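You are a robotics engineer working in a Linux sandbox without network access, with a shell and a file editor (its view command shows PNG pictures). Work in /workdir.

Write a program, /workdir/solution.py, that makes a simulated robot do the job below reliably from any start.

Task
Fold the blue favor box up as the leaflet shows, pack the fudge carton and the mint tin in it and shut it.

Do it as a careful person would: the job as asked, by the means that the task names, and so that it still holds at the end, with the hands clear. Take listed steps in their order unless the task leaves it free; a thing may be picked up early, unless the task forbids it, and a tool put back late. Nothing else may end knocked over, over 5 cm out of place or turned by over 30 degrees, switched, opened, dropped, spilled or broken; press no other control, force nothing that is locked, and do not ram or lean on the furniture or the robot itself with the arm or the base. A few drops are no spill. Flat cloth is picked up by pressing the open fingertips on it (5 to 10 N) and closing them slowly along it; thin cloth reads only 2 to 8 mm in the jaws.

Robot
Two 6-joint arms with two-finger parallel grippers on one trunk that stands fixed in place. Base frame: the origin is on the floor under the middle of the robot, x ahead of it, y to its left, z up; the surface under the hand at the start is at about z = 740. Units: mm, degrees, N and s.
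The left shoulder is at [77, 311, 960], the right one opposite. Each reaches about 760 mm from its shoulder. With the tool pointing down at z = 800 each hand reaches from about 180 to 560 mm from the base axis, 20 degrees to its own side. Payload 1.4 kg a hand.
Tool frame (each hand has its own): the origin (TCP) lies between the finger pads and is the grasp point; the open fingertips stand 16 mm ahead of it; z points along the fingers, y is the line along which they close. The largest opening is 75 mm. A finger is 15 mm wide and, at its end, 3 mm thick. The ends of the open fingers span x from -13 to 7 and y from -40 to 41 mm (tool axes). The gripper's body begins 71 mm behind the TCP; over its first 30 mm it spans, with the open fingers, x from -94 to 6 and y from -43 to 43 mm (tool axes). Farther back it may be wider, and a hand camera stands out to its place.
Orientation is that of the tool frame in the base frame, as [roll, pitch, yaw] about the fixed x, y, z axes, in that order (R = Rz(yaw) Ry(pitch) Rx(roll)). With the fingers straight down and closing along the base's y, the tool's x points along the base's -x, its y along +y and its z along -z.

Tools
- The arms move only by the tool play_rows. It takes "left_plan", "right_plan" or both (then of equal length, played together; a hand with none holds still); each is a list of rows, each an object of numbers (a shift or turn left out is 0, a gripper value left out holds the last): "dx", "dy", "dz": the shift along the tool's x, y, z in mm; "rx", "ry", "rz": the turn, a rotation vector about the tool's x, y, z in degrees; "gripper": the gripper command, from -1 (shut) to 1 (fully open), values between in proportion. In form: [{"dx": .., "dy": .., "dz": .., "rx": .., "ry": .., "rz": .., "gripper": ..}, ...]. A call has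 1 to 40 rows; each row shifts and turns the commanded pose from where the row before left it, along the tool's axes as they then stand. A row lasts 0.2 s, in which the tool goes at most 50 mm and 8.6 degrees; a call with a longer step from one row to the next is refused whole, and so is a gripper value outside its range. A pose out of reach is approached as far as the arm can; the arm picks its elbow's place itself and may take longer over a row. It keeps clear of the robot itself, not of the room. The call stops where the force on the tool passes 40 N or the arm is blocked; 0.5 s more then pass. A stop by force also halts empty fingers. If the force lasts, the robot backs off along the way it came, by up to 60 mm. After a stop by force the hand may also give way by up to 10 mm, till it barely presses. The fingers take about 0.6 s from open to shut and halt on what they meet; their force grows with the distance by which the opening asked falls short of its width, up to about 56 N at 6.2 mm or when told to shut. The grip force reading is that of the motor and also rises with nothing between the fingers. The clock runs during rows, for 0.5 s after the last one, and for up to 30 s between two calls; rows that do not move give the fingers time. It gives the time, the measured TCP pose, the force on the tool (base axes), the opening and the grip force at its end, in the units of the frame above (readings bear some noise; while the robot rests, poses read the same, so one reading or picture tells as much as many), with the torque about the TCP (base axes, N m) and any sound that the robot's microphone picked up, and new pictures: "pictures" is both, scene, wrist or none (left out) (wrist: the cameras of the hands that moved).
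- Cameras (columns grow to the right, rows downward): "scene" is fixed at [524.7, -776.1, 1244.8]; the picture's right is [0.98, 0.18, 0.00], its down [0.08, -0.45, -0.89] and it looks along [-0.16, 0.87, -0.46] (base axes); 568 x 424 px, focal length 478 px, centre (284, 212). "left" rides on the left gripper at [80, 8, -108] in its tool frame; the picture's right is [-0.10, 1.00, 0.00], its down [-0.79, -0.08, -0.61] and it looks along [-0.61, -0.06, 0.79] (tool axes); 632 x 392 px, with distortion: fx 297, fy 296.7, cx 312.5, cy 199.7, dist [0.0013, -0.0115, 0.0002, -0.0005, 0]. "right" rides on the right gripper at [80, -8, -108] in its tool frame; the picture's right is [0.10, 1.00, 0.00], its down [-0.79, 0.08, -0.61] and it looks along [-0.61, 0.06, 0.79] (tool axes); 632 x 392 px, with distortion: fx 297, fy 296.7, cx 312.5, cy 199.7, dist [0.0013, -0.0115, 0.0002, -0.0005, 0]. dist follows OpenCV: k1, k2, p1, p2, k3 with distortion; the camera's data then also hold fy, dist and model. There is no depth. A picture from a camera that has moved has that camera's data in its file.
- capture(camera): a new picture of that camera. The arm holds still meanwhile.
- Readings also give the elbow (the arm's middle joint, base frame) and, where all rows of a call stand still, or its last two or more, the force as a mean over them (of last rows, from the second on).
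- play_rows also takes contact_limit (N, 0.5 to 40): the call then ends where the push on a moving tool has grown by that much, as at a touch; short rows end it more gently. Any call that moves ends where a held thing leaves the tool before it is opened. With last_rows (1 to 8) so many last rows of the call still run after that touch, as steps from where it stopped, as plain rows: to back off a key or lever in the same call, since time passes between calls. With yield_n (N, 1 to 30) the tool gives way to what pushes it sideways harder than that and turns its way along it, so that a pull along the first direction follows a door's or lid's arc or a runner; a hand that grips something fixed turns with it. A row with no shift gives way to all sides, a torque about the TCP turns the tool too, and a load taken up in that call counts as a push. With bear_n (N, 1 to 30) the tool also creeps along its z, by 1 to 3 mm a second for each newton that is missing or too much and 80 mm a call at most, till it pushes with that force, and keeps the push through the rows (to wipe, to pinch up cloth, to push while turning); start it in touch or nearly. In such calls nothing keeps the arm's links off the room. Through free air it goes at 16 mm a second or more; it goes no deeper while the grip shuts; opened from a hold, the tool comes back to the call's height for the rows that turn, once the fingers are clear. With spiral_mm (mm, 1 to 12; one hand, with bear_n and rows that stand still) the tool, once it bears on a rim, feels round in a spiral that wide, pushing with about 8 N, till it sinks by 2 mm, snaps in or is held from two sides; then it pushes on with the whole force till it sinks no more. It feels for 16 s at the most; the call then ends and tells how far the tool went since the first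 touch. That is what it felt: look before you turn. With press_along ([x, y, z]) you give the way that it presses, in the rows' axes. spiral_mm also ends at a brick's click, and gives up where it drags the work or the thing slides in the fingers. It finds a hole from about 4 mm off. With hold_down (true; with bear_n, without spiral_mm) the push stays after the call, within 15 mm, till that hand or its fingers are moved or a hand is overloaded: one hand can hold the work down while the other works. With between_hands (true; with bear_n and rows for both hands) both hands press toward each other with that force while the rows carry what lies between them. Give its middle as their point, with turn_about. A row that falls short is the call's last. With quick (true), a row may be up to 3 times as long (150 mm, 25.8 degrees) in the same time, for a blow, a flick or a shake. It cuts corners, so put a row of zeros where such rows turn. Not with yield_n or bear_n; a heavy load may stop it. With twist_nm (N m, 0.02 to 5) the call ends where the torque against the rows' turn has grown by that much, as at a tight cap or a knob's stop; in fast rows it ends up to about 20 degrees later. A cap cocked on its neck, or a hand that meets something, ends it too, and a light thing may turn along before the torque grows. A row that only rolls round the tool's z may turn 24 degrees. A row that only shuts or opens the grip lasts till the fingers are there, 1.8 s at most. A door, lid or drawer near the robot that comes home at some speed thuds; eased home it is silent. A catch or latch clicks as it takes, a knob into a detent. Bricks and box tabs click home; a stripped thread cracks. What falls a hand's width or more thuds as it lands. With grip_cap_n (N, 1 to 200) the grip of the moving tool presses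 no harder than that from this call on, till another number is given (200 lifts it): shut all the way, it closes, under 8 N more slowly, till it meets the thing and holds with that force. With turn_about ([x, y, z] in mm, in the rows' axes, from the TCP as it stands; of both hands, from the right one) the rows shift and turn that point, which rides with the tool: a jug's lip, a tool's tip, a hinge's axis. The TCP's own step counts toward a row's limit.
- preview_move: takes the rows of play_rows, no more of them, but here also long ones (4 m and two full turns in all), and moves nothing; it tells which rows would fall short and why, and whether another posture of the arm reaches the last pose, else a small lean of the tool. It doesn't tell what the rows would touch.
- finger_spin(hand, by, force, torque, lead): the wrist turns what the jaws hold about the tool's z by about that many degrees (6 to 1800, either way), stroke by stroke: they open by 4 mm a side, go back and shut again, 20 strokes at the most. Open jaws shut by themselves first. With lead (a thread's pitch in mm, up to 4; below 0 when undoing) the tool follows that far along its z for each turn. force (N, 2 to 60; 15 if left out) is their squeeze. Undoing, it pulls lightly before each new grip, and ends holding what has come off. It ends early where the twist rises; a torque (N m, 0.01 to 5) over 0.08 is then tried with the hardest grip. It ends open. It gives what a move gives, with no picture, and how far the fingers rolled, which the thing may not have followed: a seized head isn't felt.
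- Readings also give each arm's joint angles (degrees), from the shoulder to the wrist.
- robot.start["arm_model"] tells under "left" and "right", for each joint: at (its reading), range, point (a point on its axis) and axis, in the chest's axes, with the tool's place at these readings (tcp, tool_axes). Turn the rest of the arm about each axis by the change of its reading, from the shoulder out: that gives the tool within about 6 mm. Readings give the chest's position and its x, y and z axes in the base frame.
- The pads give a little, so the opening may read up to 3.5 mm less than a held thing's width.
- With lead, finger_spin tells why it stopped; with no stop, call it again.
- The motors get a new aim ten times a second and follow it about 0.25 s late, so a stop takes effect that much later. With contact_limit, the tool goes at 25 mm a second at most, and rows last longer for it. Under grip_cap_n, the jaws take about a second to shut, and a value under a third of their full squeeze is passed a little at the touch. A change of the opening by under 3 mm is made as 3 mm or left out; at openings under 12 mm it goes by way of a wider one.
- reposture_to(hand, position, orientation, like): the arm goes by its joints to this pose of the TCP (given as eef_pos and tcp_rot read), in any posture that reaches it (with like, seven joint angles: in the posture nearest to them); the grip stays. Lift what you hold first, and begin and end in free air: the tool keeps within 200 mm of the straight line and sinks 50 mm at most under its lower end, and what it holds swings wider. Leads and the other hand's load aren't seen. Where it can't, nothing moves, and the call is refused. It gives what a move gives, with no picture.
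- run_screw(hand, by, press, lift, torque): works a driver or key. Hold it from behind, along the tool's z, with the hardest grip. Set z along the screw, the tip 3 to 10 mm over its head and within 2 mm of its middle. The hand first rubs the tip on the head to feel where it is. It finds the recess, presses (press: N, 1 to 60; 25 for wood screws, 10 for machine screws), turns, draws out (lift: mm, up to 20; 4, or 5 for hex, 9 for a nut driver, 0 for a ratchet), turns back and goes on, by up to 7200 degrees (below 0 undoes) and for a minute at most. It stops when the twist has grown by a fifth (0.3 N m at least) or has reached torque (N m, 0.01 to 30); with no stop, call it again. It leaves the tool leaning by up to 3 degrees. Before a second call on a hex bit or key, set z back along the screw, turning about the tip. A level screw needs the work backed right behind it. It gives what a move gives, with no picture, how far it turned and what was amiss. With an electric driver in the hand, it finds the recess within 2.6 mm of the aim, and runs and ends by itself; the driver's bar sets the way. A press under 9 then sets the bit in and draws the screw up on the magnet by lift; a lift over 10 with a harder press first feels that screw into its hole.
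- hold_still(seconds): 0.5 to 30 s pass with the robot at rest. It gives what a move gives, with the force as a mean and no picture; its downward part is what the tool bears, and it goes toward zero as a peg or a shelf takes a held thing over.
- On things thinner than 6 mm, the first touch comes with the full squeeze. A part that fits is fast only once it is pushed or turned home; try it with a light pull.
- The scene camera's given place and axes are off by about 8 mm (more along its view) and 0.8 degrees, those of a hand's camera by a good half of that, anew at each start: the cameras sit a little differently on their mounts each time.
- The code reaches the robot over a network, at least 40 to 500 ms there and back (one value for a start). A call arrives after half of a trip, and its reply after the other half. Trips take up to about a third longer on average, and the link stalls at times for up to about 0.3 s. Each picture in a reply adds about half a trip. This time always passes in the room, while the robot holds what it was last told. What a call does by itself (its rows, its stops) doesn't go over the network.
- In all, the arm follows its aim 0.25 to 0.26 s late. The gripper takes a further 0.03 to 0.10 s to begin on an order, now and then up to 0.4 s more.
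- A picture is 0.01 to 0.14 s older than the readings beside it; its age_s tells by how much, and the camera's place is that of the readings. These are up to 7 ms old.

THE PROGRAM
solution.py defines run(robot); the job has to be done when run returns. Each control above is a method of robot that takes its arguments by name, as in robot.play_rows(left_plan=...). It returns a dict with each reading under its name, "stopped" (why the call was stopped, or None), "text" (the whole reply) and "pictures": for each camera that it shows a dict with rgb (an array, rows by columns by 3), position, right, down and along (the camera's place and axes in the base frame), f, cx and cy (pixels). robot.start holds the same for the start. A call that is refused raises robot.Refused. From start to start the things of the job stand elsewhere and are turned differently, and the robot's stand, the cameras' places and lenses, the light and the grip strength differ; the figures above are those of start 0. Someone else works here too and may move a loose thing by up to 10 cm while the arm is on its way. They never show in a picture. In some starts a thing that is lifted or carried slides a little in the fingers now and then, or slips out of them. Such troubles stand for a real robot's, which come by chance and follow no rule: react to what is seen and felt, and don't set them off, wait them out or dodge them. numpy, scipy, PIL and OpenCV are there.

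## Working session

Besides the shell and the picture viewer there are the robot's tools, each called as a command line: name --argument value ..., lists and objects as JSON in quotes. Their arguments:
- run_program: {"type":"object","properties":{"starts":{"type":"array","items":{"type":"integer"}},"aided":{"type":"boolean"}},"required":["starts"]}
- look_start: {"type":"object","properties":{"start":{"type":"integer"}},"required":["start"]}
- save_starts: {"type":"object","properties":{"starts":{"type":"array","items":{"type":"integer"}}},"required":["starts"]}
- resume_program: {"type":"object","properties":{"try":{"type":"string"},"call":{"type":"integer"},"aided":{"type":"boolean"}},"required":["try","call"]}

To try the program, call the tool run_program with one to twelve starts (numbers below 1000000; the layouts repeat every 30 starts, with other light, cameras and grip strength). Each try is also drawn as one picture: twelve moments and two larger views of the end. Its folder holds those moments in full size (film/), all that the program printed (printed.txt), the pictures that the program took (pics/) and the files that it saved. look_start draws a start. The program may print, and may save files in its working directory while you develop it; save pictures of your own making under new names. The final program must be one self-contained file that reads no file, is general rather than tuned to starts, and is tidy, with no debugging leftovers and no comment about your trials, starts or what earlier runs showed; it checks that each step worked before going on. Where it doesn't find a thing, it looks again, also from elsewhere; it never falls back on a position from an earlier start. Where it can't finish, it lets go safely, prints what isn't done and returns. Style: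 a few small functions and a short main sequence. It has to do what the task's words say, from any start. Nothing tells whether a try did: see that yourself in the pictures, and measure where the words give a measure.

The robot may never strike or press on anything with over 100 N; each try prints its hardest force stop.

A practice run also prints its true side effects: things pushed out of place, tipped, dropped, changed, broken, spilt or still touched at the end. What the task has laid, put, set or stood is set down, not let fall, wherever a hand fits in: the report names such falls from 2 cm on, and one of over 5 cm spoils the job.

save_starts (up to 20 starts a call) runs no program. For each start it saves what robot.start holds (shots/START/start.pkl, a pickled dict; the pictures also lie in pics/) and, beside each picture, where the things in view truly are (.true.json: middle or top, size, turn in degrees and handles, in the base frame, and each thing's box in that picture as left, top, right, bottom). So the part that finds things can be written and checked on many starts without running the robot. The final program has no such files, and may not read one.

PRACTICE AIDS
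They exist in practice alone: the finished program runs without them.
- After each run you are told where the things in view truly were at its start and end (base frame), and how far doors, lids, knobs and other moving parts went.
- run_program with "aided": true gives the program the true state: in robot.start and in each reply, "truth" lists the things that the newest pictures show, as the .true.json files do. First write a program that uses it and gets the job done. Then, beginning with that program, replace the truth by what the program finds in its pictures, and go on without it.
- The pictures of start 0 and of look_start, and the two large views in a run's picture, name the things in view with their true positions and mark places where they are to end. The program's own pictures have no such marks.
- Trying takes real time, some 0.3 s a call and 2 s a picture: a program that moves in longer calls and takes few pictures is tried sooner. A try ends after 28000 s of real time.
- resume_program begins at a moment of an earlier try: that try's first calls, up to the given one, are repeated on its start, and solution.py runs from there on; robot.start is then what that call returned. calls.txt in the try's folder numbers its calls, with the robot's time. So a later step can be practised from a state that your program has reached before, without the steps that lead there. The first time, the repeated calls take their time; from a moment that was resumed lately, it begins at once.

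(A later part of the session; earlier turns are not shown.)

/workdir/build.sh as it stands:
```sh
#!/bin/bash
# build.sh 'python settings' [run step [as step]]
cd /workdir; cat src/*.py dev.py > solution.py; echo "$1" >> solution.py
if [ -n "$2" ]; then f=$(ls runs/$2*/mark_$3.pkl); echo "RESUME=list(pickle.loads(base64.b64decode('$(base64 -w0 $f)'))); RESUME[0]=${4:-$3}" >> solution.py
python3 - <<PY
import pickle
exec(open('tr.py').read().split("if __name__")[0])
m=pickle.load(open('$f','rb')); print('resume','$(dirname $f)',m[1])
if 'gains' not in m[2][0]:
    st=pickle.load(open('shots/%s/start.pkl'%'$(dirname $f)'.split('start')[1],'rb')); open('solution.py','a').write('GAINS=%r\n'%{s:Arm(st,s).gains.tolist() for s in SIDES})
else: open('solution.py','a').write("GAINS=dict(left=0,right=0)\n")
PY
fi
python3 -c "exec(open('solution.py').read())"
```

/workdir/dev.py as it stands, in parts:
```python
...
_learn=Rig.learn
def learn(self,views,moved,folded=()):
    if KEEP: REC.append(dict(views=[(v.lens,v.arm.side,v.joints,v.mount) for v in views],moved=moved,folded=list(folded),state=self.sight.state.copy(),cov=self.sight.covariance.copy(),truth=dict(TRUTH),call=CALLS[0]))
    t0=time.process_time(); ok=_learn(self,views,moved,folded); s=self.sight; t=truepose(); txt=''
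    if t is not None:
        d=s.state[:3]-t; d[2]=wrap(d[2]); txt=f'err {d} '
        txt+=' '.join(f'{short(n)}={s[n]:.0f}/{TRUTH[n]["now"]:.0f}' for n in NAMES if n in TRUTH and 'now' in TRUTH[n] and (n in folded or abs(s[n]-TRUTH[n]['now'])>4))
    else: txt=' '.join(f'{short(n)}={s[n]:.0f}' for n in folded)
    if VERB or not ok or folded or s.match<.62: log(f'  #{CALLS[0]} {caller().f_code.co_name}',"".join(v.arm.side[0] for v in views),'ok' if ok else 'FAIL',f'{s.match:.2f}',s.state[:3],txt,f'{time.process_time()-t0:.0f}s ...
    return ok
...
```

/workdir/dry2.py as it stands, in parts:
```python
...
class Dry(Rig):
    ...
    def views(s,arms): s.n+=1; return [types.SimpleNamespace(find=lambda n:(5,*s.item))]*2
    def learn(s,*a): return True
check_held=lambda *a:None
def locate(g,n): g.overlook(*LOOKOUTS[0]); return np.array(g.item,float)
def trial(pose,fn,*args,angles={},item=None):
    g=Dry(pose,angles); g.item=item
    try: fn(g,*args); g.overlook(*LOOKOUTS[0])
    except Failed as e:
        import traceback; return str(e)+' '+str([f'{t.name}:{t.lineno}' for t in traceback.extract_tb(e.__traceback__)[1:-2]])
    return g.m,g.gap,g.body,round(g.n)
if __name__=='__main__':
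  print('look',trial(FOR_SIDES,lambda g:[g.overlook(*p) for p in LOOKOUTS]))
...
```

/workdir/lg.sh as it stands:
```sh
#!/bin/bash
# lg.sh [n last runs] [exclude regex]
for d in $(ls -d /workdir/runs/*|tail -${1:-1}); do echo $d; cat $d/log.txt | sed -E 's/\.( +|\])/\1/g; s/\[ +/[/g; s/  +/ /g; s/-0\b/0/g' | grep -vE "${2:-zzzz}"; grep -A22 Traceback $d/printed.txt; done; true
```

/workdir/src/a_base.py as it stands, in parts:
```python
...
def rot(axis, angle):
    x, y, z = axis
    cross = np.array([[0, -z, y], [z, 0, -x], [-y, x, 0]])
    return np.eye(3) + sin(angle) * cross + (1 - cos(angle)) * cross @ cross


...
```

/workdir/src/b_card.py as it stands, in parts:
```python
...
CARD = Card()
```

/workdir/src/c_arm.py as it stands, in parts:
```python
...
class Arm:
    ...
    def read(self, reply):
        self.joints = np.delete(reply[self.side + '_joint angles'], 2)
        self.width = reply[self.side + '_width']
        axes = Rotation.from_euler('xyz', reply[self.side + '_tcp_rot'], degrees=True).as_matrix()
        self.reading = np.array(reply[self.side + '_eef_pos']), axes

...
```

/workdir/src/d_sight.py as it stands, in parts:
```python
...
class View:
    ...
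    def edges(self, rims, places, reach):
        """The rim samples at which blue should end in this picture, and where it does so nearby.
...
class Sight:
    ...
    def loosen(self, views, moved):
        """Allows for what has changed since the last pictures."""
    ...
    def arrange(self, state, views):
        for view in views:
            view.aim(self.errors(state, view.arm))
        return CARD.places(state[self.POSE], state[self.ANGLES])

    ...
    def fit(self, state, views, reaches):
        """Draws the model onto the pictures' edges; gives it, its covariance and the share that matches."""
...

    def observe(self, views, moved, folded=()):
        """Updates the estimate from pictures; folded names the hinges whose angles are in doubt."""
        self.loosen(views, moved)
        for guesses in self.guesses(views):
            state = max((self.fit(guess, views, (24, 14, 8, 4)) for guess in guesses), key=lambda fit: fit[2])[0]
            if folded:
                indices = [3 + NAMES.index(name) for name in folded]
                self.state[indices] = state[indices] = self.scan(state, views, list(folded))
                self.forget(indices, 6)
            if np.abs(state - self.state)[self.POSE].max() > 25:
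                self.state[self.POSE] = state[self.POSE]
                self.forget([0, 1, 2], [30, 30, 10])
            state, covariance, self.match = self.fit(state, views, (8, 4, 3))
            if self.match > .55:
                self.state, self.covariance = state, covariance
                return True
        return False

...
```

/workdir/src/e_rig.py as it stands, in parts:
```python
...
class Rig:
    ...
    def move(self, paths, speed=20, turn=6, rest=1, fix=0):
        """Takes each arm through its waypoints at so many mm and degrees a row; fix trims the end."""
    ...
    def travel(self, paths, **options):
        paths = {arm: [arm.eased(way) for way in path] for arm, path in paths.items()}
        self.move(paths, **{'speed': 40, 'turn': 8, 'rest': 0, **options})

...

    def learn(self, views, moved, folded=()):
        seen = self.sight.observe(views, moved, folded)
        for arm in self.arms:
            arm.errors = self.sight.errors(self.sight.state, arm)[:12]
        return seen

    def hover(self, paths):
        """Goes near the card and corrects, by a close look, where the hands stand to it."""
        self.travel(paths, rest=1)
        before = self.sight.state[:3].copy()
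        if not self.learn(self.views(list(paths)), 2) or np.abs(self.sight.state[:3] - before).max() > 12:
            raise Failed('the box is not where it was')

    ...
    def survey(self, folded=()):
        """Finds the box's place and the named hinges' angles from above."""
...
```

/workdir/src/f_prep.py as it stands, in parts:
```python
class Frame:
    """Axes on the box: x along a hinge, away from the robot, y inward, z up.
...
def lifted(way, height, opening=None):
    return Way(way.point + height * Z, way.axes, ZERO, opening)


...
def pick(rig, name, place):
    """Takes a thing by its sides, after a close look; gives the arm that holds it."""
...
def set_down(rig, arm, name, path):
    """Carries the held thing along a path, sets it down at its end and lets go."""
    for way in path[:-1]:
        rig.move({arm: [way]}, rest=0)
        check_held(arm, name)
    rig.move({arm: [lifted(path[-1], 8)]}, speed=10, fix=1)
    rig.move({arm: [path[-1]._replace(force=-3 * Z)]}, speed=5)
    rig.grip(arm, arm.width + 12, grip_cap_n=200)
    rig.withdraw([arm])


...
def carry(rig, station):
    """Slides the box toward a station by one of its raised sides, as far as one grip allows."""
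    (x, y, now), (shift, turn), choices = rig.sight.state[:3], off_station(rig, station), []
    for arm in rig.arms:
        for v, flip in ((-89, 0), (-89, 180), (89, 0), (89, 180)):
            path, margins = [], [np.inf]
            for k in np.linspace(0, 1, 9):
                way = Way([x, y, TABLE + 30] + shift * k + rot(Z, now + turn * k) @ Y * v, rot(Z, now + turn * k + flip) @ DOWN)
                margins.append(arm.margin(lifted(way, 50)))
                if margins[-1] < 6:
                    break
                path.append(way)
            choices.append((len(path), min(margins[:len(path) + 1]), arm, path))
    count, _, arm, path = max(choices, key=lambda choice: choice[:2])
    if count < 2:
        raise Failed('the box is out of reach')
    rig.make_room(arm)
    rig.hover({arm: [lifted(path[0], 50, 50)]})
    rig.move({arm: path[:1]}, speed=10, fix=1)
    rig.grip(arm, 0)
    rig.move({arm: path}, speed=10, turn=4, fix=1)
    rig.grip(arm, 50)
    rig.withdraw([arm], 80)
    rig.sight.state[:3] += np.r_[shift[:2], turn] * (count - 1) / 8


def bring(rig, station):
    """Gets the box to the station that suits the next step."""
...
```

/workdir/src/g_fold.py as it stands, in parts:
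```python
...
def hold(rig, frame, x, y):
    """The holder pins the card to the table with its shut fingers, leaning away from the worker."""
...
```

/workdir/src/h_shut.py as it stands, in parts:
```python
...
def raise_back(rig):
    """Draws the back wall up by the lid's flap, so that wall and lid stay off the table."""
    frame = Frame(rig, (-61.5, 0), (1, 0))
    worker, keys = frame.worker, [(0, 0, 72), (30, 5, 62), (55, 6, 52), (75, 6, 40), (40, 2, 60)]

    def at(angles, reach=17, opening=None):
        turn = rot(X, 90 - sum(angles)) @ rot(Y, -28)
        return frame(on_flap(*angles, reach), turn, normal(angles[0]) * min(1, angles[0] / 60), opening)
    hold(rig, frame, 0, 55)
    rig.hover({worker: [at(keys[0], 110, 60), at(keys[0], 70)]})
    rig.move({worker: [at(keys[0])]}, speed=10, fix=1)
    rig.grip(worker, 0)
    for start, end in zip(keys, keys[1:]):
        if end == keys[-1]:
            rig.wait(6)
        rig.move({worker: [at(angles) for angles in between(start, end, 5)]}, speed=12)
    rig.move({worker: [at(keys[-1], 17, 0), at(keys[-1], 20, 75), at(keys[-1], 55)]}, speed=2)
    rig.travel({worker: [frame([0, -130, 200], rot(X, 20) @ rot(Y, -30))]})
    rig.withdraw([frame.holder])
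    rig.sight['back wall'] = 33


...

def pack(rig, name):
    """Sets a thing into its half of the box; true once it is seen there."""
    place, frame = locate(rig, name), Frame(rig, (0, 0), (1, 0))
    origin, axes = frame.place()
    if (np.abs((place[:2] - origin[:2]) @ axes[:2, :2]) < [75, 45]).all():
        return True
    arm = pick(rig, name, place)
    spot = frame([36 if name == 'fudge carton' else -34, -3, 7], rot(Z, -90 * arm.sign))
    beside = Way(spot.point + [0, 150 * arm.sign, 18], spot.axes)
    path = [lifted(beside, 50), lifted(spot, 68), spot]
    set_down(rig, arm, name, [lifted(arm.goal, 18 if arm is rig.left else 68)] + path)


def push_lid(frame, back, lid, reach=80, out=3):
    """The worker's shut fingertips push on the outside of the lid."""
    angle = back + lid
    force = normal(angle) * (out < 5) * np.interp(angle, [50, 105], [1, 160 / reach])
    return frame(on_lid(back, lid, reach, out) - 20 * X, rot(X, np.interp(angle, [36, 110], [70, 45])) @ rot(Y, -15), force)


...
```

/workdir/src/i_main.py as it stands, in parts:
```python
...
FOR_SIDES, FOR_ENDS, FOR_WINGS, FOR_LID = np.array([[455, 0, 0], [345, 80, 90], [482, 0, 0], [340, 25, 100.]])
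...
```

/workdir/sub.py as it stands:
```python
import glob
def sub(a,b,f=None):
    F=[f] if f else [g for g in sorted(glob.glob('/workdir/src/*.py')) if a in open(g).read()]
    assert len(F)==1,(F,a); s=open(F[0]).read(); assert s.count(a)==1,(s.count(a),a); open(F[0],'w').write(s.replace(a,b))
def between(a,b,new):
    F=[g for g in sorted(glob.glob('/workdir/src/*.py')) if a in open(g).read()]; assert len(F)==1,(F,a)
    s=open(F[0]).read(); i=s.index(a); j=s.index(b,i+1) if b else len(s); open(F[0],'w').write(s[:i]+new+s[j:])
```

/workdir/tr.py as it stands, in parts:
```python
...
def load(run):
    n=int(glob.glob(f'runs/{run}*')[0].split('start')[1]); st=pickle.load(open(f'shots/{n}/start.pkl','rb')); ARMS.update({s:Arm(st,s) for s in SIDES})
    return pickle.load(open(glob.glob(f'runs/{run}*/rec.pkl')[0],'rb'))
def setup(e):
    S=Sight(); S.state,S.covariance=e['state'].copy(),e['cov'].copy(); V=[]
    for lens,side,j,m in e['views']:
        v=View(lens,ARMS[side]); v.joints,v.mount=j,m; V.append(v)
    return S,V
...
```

```bash
cd /workdir; cat > t12.py <<'E'
exec(open('dry2.py').read().split("if __name__")[0])
src=open('src/h_shut.py').read()
for ln in (-28,-20,-12):
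  for hx in (0,25,45):
    for key in ('(75, 6, 40)','(72, 2, 36)','(70, 0, 30)'):
        s=src.replace('rot(Y, -28)',f'rot(Y, {ln})').replace('hold(rig, frame, 0, 55)',f'hold(rig, frame, {hx}, 55)').replace('(75, 6, 40)',key)
        exec(s); print(ln,hx,key,trial(FOR_LID,raise_back))
E
python3 t12.py
```

```text
-28 0 (75, 6, 40) ((20, 'left', 4, 'hold:21'), (25, 'raise_back:27', 22, 17), (57, 'left', 'hold:24'), 48)
-28 0 (72, 2, 36) ((20, 'left', 4, 'hold:21'), (84, 'hold:21', 5, 5), (57, 'left', 'hold:24'), 48)
-28 0 (70, 0, 30) ((20, 'left', 4, 'hold:21'), (84, 'hold:21', 5, 5), (57, 'left', 'hold:24'), 48)
-28 25 (75, 6, 40) ((20, 'left', 4, 'hold:21'), (26, 'raise_back:27', 22, 17), (60, 'right', 'raise_back:22'), 48)
-28 25 (72, 2, 36) ((20, 'left', 4, 'hold:21'), (86, 'hold:21', 5, 5), (60, 'right', 'raise_back:22'), 48)
-28 25 (70, 0, 30) ((20, 'left', 4, 'hold:21'), (86, 'hold:21', 5, 5), (60, 'right', 'raise_back:22'), 48)
-28 45 (75, 6, 40) ((20, 'left', 4, 'hold:21'), (29, 'raise_back:27', 22, 17), (60, 'right', 'raise_back:22'), 48)
-28 45 (72, 2, 36) ((20, 'left', 4, 'hold:21'), (88, 'hold:21', 5, 5), (60, 'right', 'raise_back:22'), 48)
-28 45 (70, 0, 30) ((20, 'left', 4, 'hold:21'), (88, 'hold:21', 5, 5), (60, 'right', 'raise_back:22'), 48)
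-20 0 (75, 6, 40) ((11, 'right', 4, 'raise_back:27'), (28, 'raise_back:27', 23, 17), (57, 'left', 'hold:24'), 48)
-20 0 (72, 2, 36) ((20, 'left', 4, 'hold:21'), (84, 'hold:21', 5, 5), (57, 'left', 'hold:24'), 48)
-20 0 (70, 0, 30) ((20, 'left', 4, 'hold:21'), (84, 'hold:21', 5, 5), (57, 'left', 'hold:24'), 48)
-20 25 (75, 6, 40) ((11, 'right', 4, 'raise_back:27'), (28, 'raise_back:27', 23, 17), (73, 'left', 'hold:24'), 48)
-20 25 (72, 2, 36) ((20, 'left', 4, 'hold:21'), (86, 'hold:21', 5, 5), (73, 'left', 'hold:24'), 48)
-20 25 (70, 0, 30) ((20, 'left', 4, 'hold:21'), (86, 'hold:21', 5, 5), (73, 'left', 'hold:24'), 48)
-20 45 (75, 6, 40) ((11, 'right', 4, 'raise_back:27'), (29, 'raise_back:27', 23, 17), (75, 'right', 'raise_back:22'), 48)
-20 45 (72, 2, 36) ((20, 'left', 4, 'hold:21'), (88, 'hold:21', 5, 5), (75, 'right', 'raise_back:22'), 48)
-20 45 (70, 0, 30) ((20, 'left', 4, 'hold:21'), (88, 'hold:21', 5, 5), (75, 'right', 'raise_back:22'), 48)
-12 0 (75, 6, 40) the right hand cannot reach [355. -57. 917.] ['raise_back:27']
-12 0 (72, 2, 36) ((14, 'right', 4, 'raise_back:27'), (84, 'hold:21', 5, 5), (57, 'left', 'hold:24'), 48)
-12 0 (70, 0, 30) ((20, 'left', 4, 'hold:21'), (84, 'hold:21', 5, 5), (57, 'left', 'hold:24'), 48)
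-12 25 (75, 6, 40) the right hand cannot reach [355. -57. 917.] ['raise_back:27']
-12 25 (72, 2, 36) ((14, 'right', 4, 'raise_back:27'), (86, 'hold:21', 5, 5), (73, 'left', 'hold:24'), 48)
-12 25 (70, 0, 30) ((20, 'left', 4, 'hold:21'), (86, 'hold:21', 5, 5), (73, 'left', 'hold:24'), 48)
-12 45 (75, 6, 40) the right hand cannot reach [355. -57. 917.] ['raise_back:27']
-12 45 (72, 2, 36) ((14, 'right', 4, 'raise_back:27'), (88, 'hold:21', 5, 5), (86, 'left', 'hold:24'), 48)
-12 45 (70, 0, 30) ((20, 'left', 4, 'hold:21'), (88, 'hold:21', 5, 5), (86, 'left', 'hold:24'), 48)
```

```bash
cd /workdir; cat > t12.py <<'E'
exec(open('dry2.py').read().split("if __name__")[0])
src=open('src/h_shut.py').read()
for ln in (-28,):
  for hx in (0,):
    for key in ('(76, 0, 37)','(78, 0, 36)','(78, 2, 36)','(80, 0, 36)','(76, 2, 40)'):
        s=src.replace('rot(Y, -28)',f'rot(Y, {ln})').replace('hold(rig, frame, 0, 55)',f'hold(rig, frame, {hx}, 55)').replace('(75, 6, 40)',key)
        exec(s); print(ln,hx,key,trial(FOR_LID,raise_back),trial(FOR_LID+[0,-15,5],raise_back)[1],trial(FOR_LID+[-15,0,-5],raise_back)[1],trial(FOR_LID+[0,15,0],raise_back)[1])
E
python3 t12.py; sed -n 75,145p steps.py
```

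```text
-28 0 (76, 0, 37) ((20, 'left', 4, 'hold:21'), (66, 'raise_back:27', 22, 17), (57, 'left', 'hold:24'), 48) (85, 'raise_back:27', 22, 17) (49, 'raise_back:27', 22, 17) (59, 'raise_back:27', 22, 17)
-28 0 (78, 0, 36) ((20, 'left', 4, 'hold:21'), (56, 'raise_back:27', 22, 17), (57, 'left', 'hold:24'), 48) (75, 'raise_back:27', 22, 17) (39, 'raise_back:27', 22, 17) (49, 'raise_back:27', 22, 17)
-28 0 (78, 2, 36) ((20, 'left', 4, 'hold:21'), (44, 'raise_back:27', 22, 17), (57, 'left', 'hold:24'), 48) (63, 'raise_back:27', 22, 17) (27, 'raise_back:27', 22, 17) (37, 'raise_back:27', 22, 17)
-28 0 (80, 0, 36) ((20, 'left', 4, 'hold:21'), (42, 'raise_back:27', 22, 17), (57, 'left', 'hold:24'), 49) (61, 'raise_back:27', 22, 17) (25, 'raise_back:27', 22, 17) (35, 'raise_back:27', 22, 17)
-28 0 (76, 2, 40) ((20, 'left', 4, 'hold:21'), (42, 'raise_back:27', 22, 17), (57, 'left', 'hold:24'), 48) (60, 'raise_back:27', 22, 17) (25, 'raise_back:27', 22, 17) (35, 'raise_back:27', 22, 17)
        p,R=W.pose(); q=f.local(p+R@f.S@Y*W.width/2); g.say(f'{tag} w{W.width:.0f} I{q[1:]}',f,[W],N)
    edge=lambda a:polar(a,106.5)-13*Z
    g.go({W:[at(np.array([0,-118,110]),25,56),at(edge(32)-15*Y,25,56)]},v=15,w=8,still=0); tell('low')
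    for a in (45,65,85): g.go({W:[at(edge(x),25,56,normal(x)*x/60) for x in (a-10,a)]},v=8); tell(f'up {a}')
    for b in (20,40,60,80,90): g.go({W:[at(top+polar(90+x,41)-1.5*normal(90+x),25-x/4.5,56,4*normal(90+x)) for x in (b-10,b)]},v=6); tell(f'over {b}')
    g.shot()
    for c in (15,30,45):
        p=top+6.85*Y+polar(180+c,36)-1.5*normal(180+c)
        g.go({W:[at(p,max(0,5-c/6),p[1]+1.5+max(0,10-c/3),np.array([0,.8,-5*cos(c)]))]},v=4,still=2); tell(f'down {c}')
    g.go({W:[at(np.array([0,22,24]),0,23,np.array([0,.8,-1]))]},v=2,still=2); tell('near')
    g.go({W:[at(np.array([0,3.5,25]),0,0,np.array([0,.8,1]))]},v=3,still=4); tell('pinch')
    g.jaws(W,0,grip_cap_n=10); tell(f'cap {g.last[W.side+"_gripper_force"]}')
    for F in (10,16,22,26):
        if getattr(g,'clicks',0)<2 or F==22: g.go({W:[at(np.array([0,3.5,20]),0,0,np.array([0,0,-F]))]},v=3,still=3); tell(f'press {F}')
    g.go({W:[at(np.array([0,3.5,18]),0,0)]}); g.jaws(W,40,grip_cap_n=200); tell('open'); rise(g,[W],120)
LEAN=28
def chain(th,la,fl,r,out=0): return 1.5*Z+polar(th,51)+polar(th+la,113.1)+polar(th+la+fl,r)-out*normal(th+la+fl)
def between(a,b,n): return [np.array(a)+(np.array(b)-np.array(a))*k for k in np.linspace(0,1,n+1)[1:]]
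def raise_back(g,f,W,N,keys):
    W.use(TIP); at=lambda k,r=17: f(chain(*k,r),rot(X,90-sum(k))@rot(Y,-LEAN),normal(k[0])*min(1,k[0]/60))
    k=(0,0,72); g.go({W:[at(k,90)]},v=40,w=8,grip={W:60},still=0); g.go({W:[at(k)]},v=10,fix=1); g.jaws(W,0); g.say(f'gripped {W.width}',f,[W],N)
    for k1,t in keys:
        g.go({W:[at(x) for x in between(k,k1,5)]},v=12); k=k1
        if t: g.wait(t); g.shot()
        g.say(f'at {k}',f,[W],N)
    g.go({W:[at(k)[:3]+(0,),at(k,20)[:3]+(75,),at(k,55)]},v=2); g.wait(2); g.shot(); g.say('free',f,[W],N)
def lid_at(th,la,s,out=3): return 1.5*Z+polar(th,51)+polar(th+la,s)-out*normal(th+la)
def on_lid(f,k,s=80,out=3,F=O):
    a=sum(k); return f(lid_at(*k,s,out)-20*X,rot(X,np.interp(a,[36,110],[70,45]))@rot(Y,-15),F+normal(a)*(out<5)*np.interp(a,[50,105],[1,160/s]))
def set_lid(g,f,A,N):
    k=[g.T[n]['now'] for n in ('back wall','lid')]; A.use(TIP); p,R,_,_=on_lid(f,k,80,22)
    g.go({A:[f([0,-230,200],rot(X,40)@rot(Y,-15)),(p-f.M@Y*100,R)]},v=40,w=8,grip={A:0},still=0); g.go({A:[(p,R)]},v=15,fix=1); g.say('under',f,[A],N)
    for k1 in ((60,k[1]+2),(88,k[1]+8),(90,25),(90,42)):
        g.go({A:[on_lid(f,x) for x in between(k,k1,3)]},v=8); k=k1; g.say(f'at {k}',f,[A],N)
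    g.wait(6); g.shot(); g.say('held',f,[A],N)
    g.go({A:[on_lid(f,x,80,5) for x in between(k,(48,20),5)]+[on_lid(f,(48,20),80,40)]},v=10); g.say('off',f,[A],N)
LEVEL=rot(X,-68)
def shut(g,f,A,B,N):
    k=[g.T[n]['now'] for n in ('back wall','lid')]; A.use(TIP); B.use(TIP)
    g.go({B:[f([0,170,110],LEVEL),f([0,104,75],LEVEL)]},v=30,w=8,grip={B:0},still=0); g.go({B:[f([0,104,62],LEVEL)],A:[on_lid(f,k,80,20)]},v=10,fix=1); g.say('above',f,[B,A],N)
    g.go({B:[f([0,104,56],LEVEL,-6*Z),f([0,104,56],LEVEL,[0,-5,-14])]},v=5); g.say('hold',f,[B],N)
    for k1 in ((70,k[1]+4),(88,k[1]+10),(90,35),(90,55)):
        g.go({A:[on_lid(f,x) for x in between(k,k1,3)]},v=8); k=k1; g.say(f'at {k}',f,[A],N)
    g.go({A:[on_lid(f,k)]},fix=1); g.say('fixed',f,[A],N)
    g.go({B:[f([0,104,56],LEVEL,-5*Z),f([0,106,64],LEVEL),f([0,165,70],LEVEL)]},v=8); g.say('left',f,[B,A],N)
    g.go({B:[f([0,165,115],LEVEL)],A:[on_lid(f,(90,62))]},v=6); g.say('low',f,[A],N); g.mark('low')
def tuck(g,f,A,B,N):
    B.use(TIP)
    def at(p,t,w,F=O): return f(p-rot(X,-t)@Y*w/2,rot(X,-t)@rot(Y,-5),F,w)
    def flap(la,fl,F=0,up=0):
        p=chain(90,la,fl,27,1.5); e=90-la; gap=(p-lid_at(90,la,0,1.5))@normal(90+la)
        return at(p+up*Z,np.degrees(np.arcsin(gap/48))-e,46,F*normal(90+la+fl)-Z)
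    def lid(la,t,w,F=0): return at(lid_at(90,la,70,1.5)+rot(X,-t)@Y*(w+2),t,w,-F*Z)
    back=lambda y,F=0,z=44: f([0,y,z],rot(X,38)@rot(Y,-12),[0,F,-.3*F])
    def tell(tag):
        p,R=B.pose(); d=R@f.S@Y*B.width/2; g.say(f'{tag} w{B.width:.0f} {f.local(p+d)[1:]} {f.local(p-d)[1:]}',f,[B,A],N)
    g.go({A:[on_lid(f,(90,60),52)]},v=5,fix=2); tell('slid')
    g.go({B:[f([0,165,150],rot(X,-30)),flap(61,60,0,22)]},v=15,fix=1); tell('near')
    g.go({B:[flap(61,66,1)]},v=4); tell('on')
    g.go({A:[on_lid(f,(90,61),40,18),back(-22,0,85),back(-22)]},v=12,still=0); tell('round'); g.go({A:[back(-3)]},v=5,fix=1); tell('stop')
    for la,fl,F in ((61,80,2.3),(61,95,3.8),(62,107,4.5),(68,107,4.5),(73,105,4.3)):
        g.go({B:[flap(la,fl,F)],A:[back(-3,F+1)]},v=4); tell(f'flap {la} {fl}')
    g.go({B:[lid(74,17,58,1),lid(75,14,75,2)],A:[back(-3,3),back(-3,2)]},v=3); tell('let')
    for la,F in ((82,3),(90,4),(90,10)): g.go({B:[lid(la,14,75,F)]},v=5); tell(f'press {la}')
    g.wait(8); g.shot(); tell('held')
    g.go({A:[back(-30),back(-60,0,120)]},v=15); g.go({B:[lid(90,14,75),f([0,150,130],rot(X,-30))]},v=8); tell('off')
    g.wait(20); g.shot(); tell('later')
def shift(g,A,p0,yaw0,p1,yaw1,w=75,back=None):
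    A.use(TIP); R0,R1=rot(Z,yaw0)@DOWN,rot(Z,yaw1)@DOWN
    g.go({A:[(p0+70*Z,R0)]},v=40,w=8,grip={A:w},still=0); g.go({A:[(p0,R0)]},v=10,fix=1); g.jaws(A,0); log('width',A.width)
    g.go({A:[(p0+80*Z,R0),(p1+80*Z,R1)]},v=25,still=0); g.go({A:[(p1,R1)]},v=10,fix=1); g.jaws(A,back or w); rise(g,[A])
```

```bash
cd /workdir; python3 - <<'E'
from sub import *
sub("(55, 6, 52), (75, 6, 40), (40, 2, 60)]","(55, 4, 50), (76, 0, 36), (40, 2, 60)]")
between("def pack(rig, name):","def push_lid(",'''def pack(rig, name):
    """Sets a thing into its half of the box, over the front wall or round the lid; true once it is seen there."""
    rig.survey()
    bring(rig, FOR_LID)
    place, frame = locate(rig, name), Frame(rig, (0, 0), (1, 0))
    origin, axes = frame.place()
    if (np.abs((place[:2] - origin[:2]) @ axes[:2, :2]) < [75, 45]).all():
        return True
    arm, half = pick(rig, name, place), 36 if name == 'fudge carton' else -34
    route = [(half, 140, 25), (half, 130, 72)] if arm is rig.left else [(150, -280, 25), (150, -3, 25), (140, -3, 72)]
    path = [frame(point, rot(Z, -90 * arm.sign)) for point in route + [(half, -3, 72), (half, -3, 7)]]
    set_down(rig, arm, name, [lifted(arm.goal, 18)] + path)


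''')
sub('''    for way in path[:-1]:
        rig.move({arm: [way]}, rest=0)
''','''    for way in path[:-1]:
        rig.travel({arm: [way]}, speed=20)
''')
sub("rig.hover({arm: [lifted(path[0], 50, 50)]})","rig.hover({arm: [lifted(path[0], 120, 50), lifted(path[0], 50)]})")
E
sed -i "s/print('pack',.*/print('pack',*[trial(FOR_LID,pack,n,item=(380,y,0)) for n in LABELS for y in (415,-415)],sep='\\\\n')/" dry2.py; python3 dry2.py | tail -17; ./build.sh "VERB=2; KEEP=1; TRIES=3; WATCH=('raise_back','set_down','lower_lid','tuck_flap')" 082 14
```

```text
fold_flap ((19, 'left', 4, 'hold:21'), (29, 'lift:55', 16, 6), (50, 'left', 'hold:24'), 59)
raise_back ((20, 'left', 4, 'hold:21'), (70, 'raise_back:27', 22, 17), (57, 'left', 'hold:24'), 48)
shut ((16, 'right', 5, 'lower_lid:65'), (18, 'tuck_flap:98', 10, 2), (33, 'left', 'lower_lid:71'), 83)
pack
((18, 'left', 4, 'overlook:107'), (101, 'overlook:107', 5, 5), (93, 'left', 'set_down:95'), 37)
((18, 'left', 4, 'overlook:107'), (101, 'overlook:107', 5, 5), (115, 'right', 'pick:80'), 41)
((18, 'left', 4, 'overlook:107'), (101, 'overlook:107', 5, 5), (111, 'left', 'pick:80'), 36)
((13, 'right', 4, 'set_down:100'), (98, 'overlook:107', 5, 5), (111, 'right', 'pick:80'), 40)
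carry ((12, 'left', 4, 'carry:166'), (96, 'overlook:107', 5, 5), (90, 'left', 'carry:169'), 51)
carry ((9, 'left', 4, 'carry:171'), (96, 'overlook:107', 5, 5), (94, 'left', 'carry:167'), 51)
carry ((9, 'left', 4, 'carry:166'), (96, 'overlook:107', 5, 5), (80, 'left', 'carry:169'), 52)
(403, -22, 16) ((20, 'left', 4, 'overlook:107'), (91, 'overlook:107', 5, 5), (45, 'right', 'drag:144'), 32)
(516, -263, -52) ((20, 'left', 4, 'overlook:107'), (93, 'overlook:107', 5, 5), (68, 'left', 'drag:144'), 35)
(537, 53, -47) ((20, 'left', 4, 'overlook:107'), (91, 'overlook:107', 5, 5), (70, 'left', 'drag:144'), 34)
(315, -37, -177) ((20, 'left', 4, 'overlook:107'), (92, 'drag:143', 5, 5), (23, 'right', 'drag:144'), 76)
(423, 166, -178) ((20, 'left', 4, 'overlook:107'), (90, 'overlook:107', 5, 5), (23, 'right', 'drag:144'), 80)
(499, 109, 108) ((20, 'left', 4, 'overlook:107'), (92, 'drag:143', 5, 5), (46, 'left', 'drag:144'), 63)
resume runs/082_start22 431
```

resume_program --try "runs/082_start22" --call 431 --aided true

```text
start 22: the program ran to its end; ended at 1307 s after 124 calls; force stops 0; side effects: none; picture: runs/083_start22/film.png
truly, at the start (base frame, mm): blue favor box middle [394.0, -85.0, 741.0], turned 134.0 degrees; fudge carton middle [442.0, 228.0, 749.0], turned 127.0 degrees; blue favor box inside top [393.0, -86.0, 743.0], turned 134.0 degrees; mint tin middle [460.0, -410.0, 749.0], turned 97.0 degrees; blue favor box right side middle [316.0, -5.0, 741.0], turned to -0.0 degrees (shut 90.0, open 0.0); blue favor box right front ear middle [379.0, 56.0, 741.0], turned to -0.0 degrees (shut 90.0, open 0.0); blue favor box right back ear middle [254.0, -65.0, 741.0], turned to 0.0 degrees (shut 90.0, open 0.0); blue favor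 box lid middle [273.0, -203.0, 741.0], turned to -0.0 degrees (shut 90.0, open 0.0); blue favor box back wall middle [331.0, -146.0, 741.0], turned to -0.0 degrees (shut 90.0, open 0.0); blue favor box right lid wing middle [201.0, -133.0, 741.0], turned to 0.0 degrees (shut 90.0, open 0.0); blue favor box front wall middle [457.0, -24.0, 741.0], turned to -0.0 degrees (shut 90.0, open 0.0); blue favor box wall top middle [478.0, -4.0, 741.0], turned to -0.0 degrees (shut 90.0, open 0.0); blue favor box lid flap middle [217.0, -257.0, 741.0], turned to 0.0 degrees (shut 90.0, open 0.0); blue favor box left lid wing middle [340.0, -277.0, 741.0], turned to 0.0 degrees (shut 90.0, open 0.0); blue favor box left back ear middle [410.0, -226.0, 741.0], turned to 0.0 degrees (shut 90.0, open 0.0); blue favor box inner wall middle [498.0, 15.0, 741.0], turned to -0.0 degrees (shut 90.0, open 0.0)
truly, at the end (base frame, mm): blue favor box middle [355.0, 36.0, 741.0], turned -172.0 degrees; fudge carton middle [388.0, 36.0, 752.0], turned 97.0 degrees; blue favor box inside top [355.0, 34.0, 743.0], turned -172.0 degrees; mint tin middle [319.0, 25.0, 752.0], turned -155.0 degrees; blue favor box wall top middle [347.0, 93.0, 793.0], turned to 85.4 degrees (shut 90.0, open 0.0); blue favor box front wall middle [346.0, 97.0, 767.0], turned to 89.5 degrees (shut 90.0, open 0.0); blue favor box inner wall middle [347.0, 90.0, 768.0], turned to 93.7 degrees (shut 90.0, open 0.0); blue favor box left front ear middle [404.0, 101.0, 768.0], turned to 89.8 degrees (shut 90.0, open 0.0); blue favor box lid flap middle [383.0, -162.0, 852.0], turned to 57.2 degrees (shut 90.0, open 0.0); blue favor box right side middle [270.0, 23.0, 767.0], turned to 90.6 degrees (shut 90.0,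 open 0.0); blue favor box left side middle [441.0, 48.0, 767.0], turned to 88.9 degrees (shut 90.0, open 0.0); blue favor box right back ear middle [306.0, -31.0, 767.0], turned to 88.6 degrees (shut 90.0, open 0.0); blue favor box left back ear middle [421.0, -15.0, 768.0], turned to 87.8 degrees (shut 90.0, open 0.0); blue favor box back wall middle [367.0, -47.0, 755.0], turned to 33.0 degrees (shut 90.0, open 0.0); blue favor box lid middle [376.0, -115.0, 800.0], turned to 0.0 degrees (shut 90.0, open 0.0); blue favor box left lid wing middle [454.0, -96.0, 817.0], turned to 96.1 degrees (shut 90.0, open 0.0)
truly, parts that move: blue favor box right side turns from 90 (shut) to 0 (open) degrees: -0 at the start, -0 to 90.8 on the way, 90.6 at the end; blue favor box right front ear turns from 90 (shut) to 0 (open) degrees: -0 at the start, -0 to 89.6 on the way, 89.6 at the end; blue favor box right back ear turns from 90 (shut) to 0 (open) degrees: 0 at the start, 0 to 88.8 on the way, 88.6 at the end; blue favor box lid turns from 90 (shut) to 0 (open) degrees: -0 at the start, -0.1 to 10.5 on the way, 0 at the end; blue favor box back wall turns from 90 (shut) to 0 (open) degrees: -0 at the start, -0.1 to 72.4 on the way, 33 at the end; blue favor box right lid wing turns from 90 (shut) to 0 (open) degrees: 0 at the start, 0 to 92.5 on the way, 92.3 at the end; blue favor box front wall turns from 90 (shut) to 0 (open) degrees: -0 at the start, -0 to 89.5 on the way, 89.5 at the end; blue favor box wall top turns from 90 (shut) to 0 (open) degrees: -0 at the start, -0 to 85.5 on the way, 85.4 at the end
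Trouble while trying to pack the mint tin: the mint tin is not in the right hand
Trouble while trying to fold the back wall and the lid: the box is not where it was
Trouble while trying to fold the back wall and the lid: the box is not where it was
Trouble while trying to fold the back wall and the lid: the box is not where it was
The job is not finished: could not fold the back wall and the lid.
```

```bash
cd /workdir; ./lg.sh 1 | sed -E 's/ (wt|iw)=[0-9-]+\/[0-9]+//g' | tail -70; ls runs/083_start22/pics | tail -22
```

```text
/workdir/runs/083_start22
== 14 fold the back wall call 431 t 0
 #433 step lr ok 0.85 [339 28 100] err [-8 1 0] bw=0/0 2s
 #435 hold lr ok 0.83 [338 30 100] err [-9 3 0] 1s
 438 raise_back:9 r[-3 -187 60] d[-3 -1 -8] w60 fw=89 wt=86 iw=94 lf=61 ls=89 lfe=90 lbe=88 llw=96 rs=91 rfe=90 rbe=88 rlw=92
 #439 raise_back r ok 0.70 [339 28 100] err [-13 0 2] ls=84/89 0s
 441 raise_back:10 r[0 -170 15] d[0 -1 -2] w60
 443 raise_back:15 r[4 -132 104] d[4 2 -5] w2 bw=26 lid=10 lf=59
 444 raise_back:15 r[7 -76 153] d[7 6 -3] w2 bw=52 lf=44
 445 raise_back:15 r[9 -28 171] d[9 5 -5] w2 bw=71 lid=8 lf=30
 447 raise_back:15 r[6 -115 126] d[6 4 -1] w2 bw=41 lid=2 lf=57
 448 raise_back:16 r[2 -108 161] d[2 4 -3] w75 bw=35 lid=0
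 449 raise_back:17 r[0 -133 199] d[0 -3 -1] w75
 450 raise_back:18 l[10 84 105] d[4 -2 -5] w0 bw=33
 #452 step lr ok 0.84 [347 38 98] err [-9 3 0] bw=33/33 2s
== 15 pack the mint tin call 452 t 1086
 #454 pack lr ok 0.89 [348 37 98] err [-8 2 0] 1s
 TROUBLE #466 the mint tin is not in the right hand ['<lambda>:1243', 'pack:1126', 'pick:751']
 #474 pack lr ok 0.89 [347 36 98] err [-9 1 0] 1s
 487 set_down:3 r[432 -341 755] d[-2 1 -7] w49
 488 set_down:3 r[532 -223 763] d[-1 -1 -2] w49
 489 set_down:3 r[494 53 761] d[-2 0 -4] w49
 490 set_down:3 r[490 51 814] d[4 -1 2] w49
 491 set_down:3 r[314 27 809] d[0 -2 -3] w49
 493 set_down:5 r[313 27 753] d[-1 -2 -2] w49
 494 set_down:6 r[310 25 745] d[-4 -4 -2] w49
 496 set_down:8 r[314 30 847] d[0 1 -3] w61
 #498 pack lr ok 0.89 [346 38 98] err [-9 2 0] 1s
== 16 pack the fudge carton call 500 t 1184
 #502 pack lr ok 0.88 [346 37 98] err [-9 1 0] 1s
 513 set_down:3 l[335 419 756] d[2 0 -6] w35
 514 set_down:3 l[362 176 763] d[0 -5 -2] w35
 515 set_down:3 l[365 169 809] d[1 -2 -3] w35
 516 set_down:3 l[381 35 808] d[-1 -4 -4] w35
 518 set_down:5 l[380 37 752] d[-2 -3 -3] w35
 519 set_down:6 l[378 38 746] d[-4 -1 -1] w35
 521 set_down:8 l[383 35 846] d[1 -4 -4] w48
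 #523 pack lr ok 0.89 [346 38 98] err [-9 2 0] 1s
== 17 fold the back wall and the lid call 525 t 1232
 #527 step lr ok 0.87 [346 38 98] err [-9 2 0] bw=26/33 lid=10/0 lf=52/57 4s
 528 lower_lid:4 l[-7 104 74] d[-7 0 -1] w0
 #529 lower_lid l FAIL 0.54 [346 38 98] err [-9 2 0] bw=26/33 lid=10/0 lf=52/57 2s
 TROUBLE #529 the box is not where it was ['step:1221', 'shut:1191', 'lower_lid:1143']
 #537 step lr ok 0.83 [346 38 98] err [-9 2 0] bw=26/33 lid=10/0 lf=52/57 4s
 538 lower_lid:4 l[-7 104 76] d[-7 0 1] w0
 #539 lower_lid l FAIL 0.53 [346 38 98] err [-9 2 0] bw=26/33 lid=10/0 lf=52/57 2s
 TROUBLE #539 the box is not where it was ['step:1221', 'shut:1191', 'lower_lid:1143']
 #547 step lr ok 0.87 [346 38 98] err [-9 2 0] bw=26/33 lid=10/0 lf=52/57 4s
 548 lower_lid:4 l[-7 104 75] d[-7 0 0] w0
 #549 lower_lid l FAIL 0.53 [346 38 98] err [-9 2 0] bw=26/33 lid=10/0 lf=52/57 2s
 TROUBLE #549 the box is not where it was ['step:1221', 'shut:1191', 'lower_lid:1143']
END call 555 t 1307.1 pics 28
595_left.json
595_left.png
595_right.json
595_right.png
598_left.json
598_left.png
598_right.json
598_right.png
600_left.json
600_left.png
608_left.json
608_left.png
608_right.json
608_right.png
610_left.json
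610_left.png
618_left.json
618_left.png
618_right.json
618_right.png
620_left.json
620_left.png
```

```bash
cd /workdir; cat tm.py; cat mont.py; python3 mont.py 2>&1 | tail -1; python3 - <<'E'
from PIL import Image
import glob
fs=sorted(glob.glob('/workdir/runs/083_start22/pics/*.png'))[-4:]
print(fs)
W=Image.new('RGB',(1264,784))
for i,f in enumerate(fs): W.paste(Image.open(f),(632*(i%2),392*(i//2)))
W.save('/workdir/v/a.png')
E
```

```text
exec(open('tr.py').read().split("if __name__")[0])
rows=[]
run,call,names,cands=sys.argv[1],int(sys.argv[2]),sys.argv[3].split(','),eval(sys.argv[4])
for e in load(run):
    if e['call']==call:
        S,V=setup(e); S.state=truestate(S,e); S.observe(V,e['moved'])
        for ang in cands:
          x=S.state.copy(); x[[3+NAMES.index(n) for n in names]]=ang
          pl=S.arrange(x,V); row=[]
          r=CARD.rims[np.isin(CARD.rims[:,0],CARD.carried(names[0]))]
          for v in V:
            c=np.clip(v.project(CARD.put(r,S.arrange(S.state,V)).mean(0)),[150,100],[482,292]).astype(int)-[150,100]
            im=cv2.resize(v.lens['rgb'][c[1]:c[1]+200,c[0]:c[0]+300,::-1],None,fx=2,fy=2)
            _,p,o,off=v.edges(r,pl,3); print(ang,v.arm.side,len(off),v.support(r,pl,3).round(1),v.overlap(pl)/20)
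            for q,f in zip(p,off): cv2.circle(im,tuple(((q+.5-c)*2).astype(int)),2,(255,0,255) if np.isnan(f) else (0,255,0) if abs(f)<1.5 else (0,255,255),-1)
            row.append(im)
          rows.append(np.hstack(row))
cv2.imwrite('v/a.png',np.vstack(rows))
import sys,cv2,numpy as np
# usage: mont.py out cols scale files...
out,cols,sc=sys.argv[1],int(sys.argv[2]),float(sys.argv[3])
ims=[]
for f in sys.argv[4:]:
    im=cv2.imread(f)
    if im is None: continue
    im=cv2.resize(im,None,fx=sc,fy=sc,interpolation=cv2.INTER_CUBIC if sc>1 else cv2.INTER_AREA)
    cv2.putText(im,f.split('/')[-1][:-4],(3,12),0,0.45,(0,255,255),1)
    ims.append(im)
H=max(i.shape[0] for i in ims);W=max(i.shape[1] for i in ims)
rows=(len(ims)+cols-1)//cols
M=np.zeros((rows*H,cols*W,3),np.uint8)
for k,im in enumerate(ims): M[k//cols*H:k//cols*H+im.shape[0],k%cols*W:k%cols*W+im.shape[1]]=im
cv2.imwrite(out,M)
IndexError: list index out of range
['/workdir/runs/083_start22/pics/610_left.png', '/workdir/runs/083_start22/pics/618_left.png', '/workdir/runs/083_start22/pics/618_right.png', '/workdir/runs/083_start22/pics/620_left.png']
```

View /workdir/v/a.png

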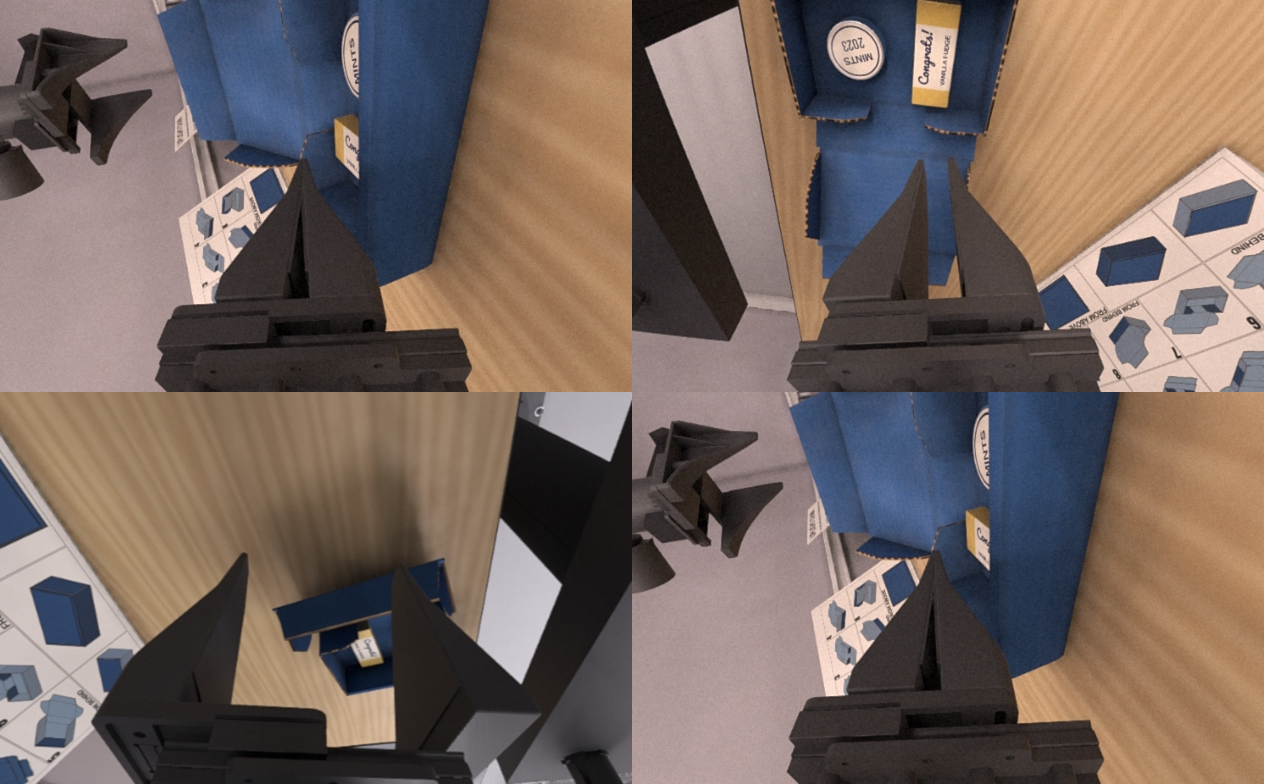

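```bash
cd /workdir; cat tr.py; cat > tv.py <<'E'
# tv.py RUN CALL... : overlay of the fitted model on the pictures of a learn() call
exec(open('tr.py').read().split("if __name__")[0])
rows=[]
for e in load(sys.argv[1]):
    if e['call'] in map(int,sys.argv[2:]):
        S,V=setup(e); S.loosen(V,e['moved']); st,cov,m=S.fit(S.state,V,(24,14,8,4,8,4,3)); pl=S.arrange(st,V)
        for v in V:
            im=v.lens['rgb'][...,::-1].copy(); im[v.hidden>0]//=2
            _,p,o,off=v.edges(CARD.rims,pl,3); print(e['call'],v.arm.side,round(m,2),len(off),np.sum(np.abs(off)<1.5),np.isnan(off).sum(),st[:3])
            for q,f in zip(p,off): cv2.circle(im,tuple((q+.5).astype(int)),2,(255,0,255) if np.isnan(f) else (0,255,0) if abs(f)<1.5 else (0,255,255),-1)
            rows.append(im)
if len(rows)%2 and len(rows)>1: rows.append(0*rows[0])
cv2.imwrite('v/a.png',np.vstack([np.hstack(rows[i:i+2]) for i in range(0,len(rows),2)]))
E
python3 tv.py 083 529
```

```text
import pickle,json,glob,time,sys,re,types
exec(''.join(open(f).read() for f in sorted(glob.glob('src/[a-d]*.py'))))
np.set_printoptions(precision=1,suppress=True,linewidth=200)
ST=pickle.load(open('shots/0/start.pkl','rb')); ARMS={s:Arm(ST,s) for s in SIDES}
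def load(run):
    n=int(glob.glob(f'runs/{run}*')[0].split('start')[1]); st=pickle.load(open(f'shots/{n}/start.pkl','rb')); ARMS.update({s:Arm(st,s) for s in SIDES})
    return pickle.load(open(glob.glob(f'runs/{run}*/rec.pkl')[0],'rb'))
def setup(e):
    S=Sight(); S.state,S.covariance=e['state'].copy(),e['cov'].copy(); V=[]
    for lens,side,j,m in e['views']:
        v=View(lens,ARMS[side]); v.joints,v.mount=j,m; V.append(v)
    return S,V
def truestate(S,e):
    x=S.state.copy()
    for i,n in enumerate(NAMES):
        if n in e['truth'] and 'now' in e['truth'][n]: x[3+i]=e['truth'][n]['now']
    return x
def draw(S,state,v,reach=4,sc=1.1):
    pl=S.arrange(state,[v]); r,p,o,off=v.edges(CARD.rims,pl,reach)
    im=cv2.resize(v.lens['rgb'][...,::-1].copy(),None,fx=sc,fy=sc,interpolation=cv2.INTER_CUBIC)
    for q,f in zip(p,off): cv2.circle(im,tuple(((q+.5)*sc).astype(int)),2,(0,0,255) if np.isnan(f) else (0,255,0) if abs(f)<1.5 else (0,255,255),-1)
    return im
def show(run,calls):
    rows=[]
    for e in load(run):
        if e['call'] in calls:
            S,V=setup(e); S.state=truestate(S,e); S.observe(V,e['moved']); x=truestate(S,e); rows+=[draw(S,x,v) for v in V]
    rows+=[rows[0]*0]*(len(rows)%2); cv2.imwrite('v/a.png',np.vstack([np.hstack(rows[k:k+2]) for k in range(0,len(rows),2)]))
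if __name__=='__main__': show(sys.argv[1],eval(sys.argv[2]))
529 left 0.54 38 26 10 [345.7  38.6  97.8]
```

View /workdir/v/a.png

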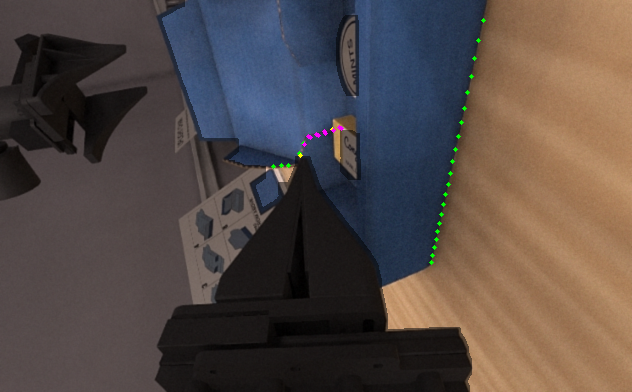

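```bash
cd /workdir; python3 - <<'E'
from sub import *
sub("def observe(self, views, moved, folded=()):","def observe(self, views, moved, folded=(), least=.55):")
sub("if self.match > .55:","if self.match > least:")
sub('''    def learn(self, views, moved, folded=()):
        seen = self.sight.observe(views, moved, folded)''','''    def learn(self, views, moved, folded=(), least=.55):
        seen = self.sight.observe(views, moved, folded, least)''')
sub("if not self.learn(self.views(list(paths)), 2) or","if not self.learn(self.views(list(paths)), 2, least=.4) or")
sub("def learn(self,views,moved,folded=()):","def learn(self,views,moved,folded=(),least=.55):","dev.py")
sub("ok=_learn(self,views,moved,folded)","ok=_learn(self,views,moved,folded,least)","dev.py")
sub("def learn(s,*a): return","def learn(s,*a,**k): return","dry2.py")
E
./build.sh "VERB=2; KEEP=1; TRIES=2; WATCH=('raise_back','set_down','lower_lid','tuck_flap','shut')" 083 17
```

```text
resume runs/083_start22 525
```

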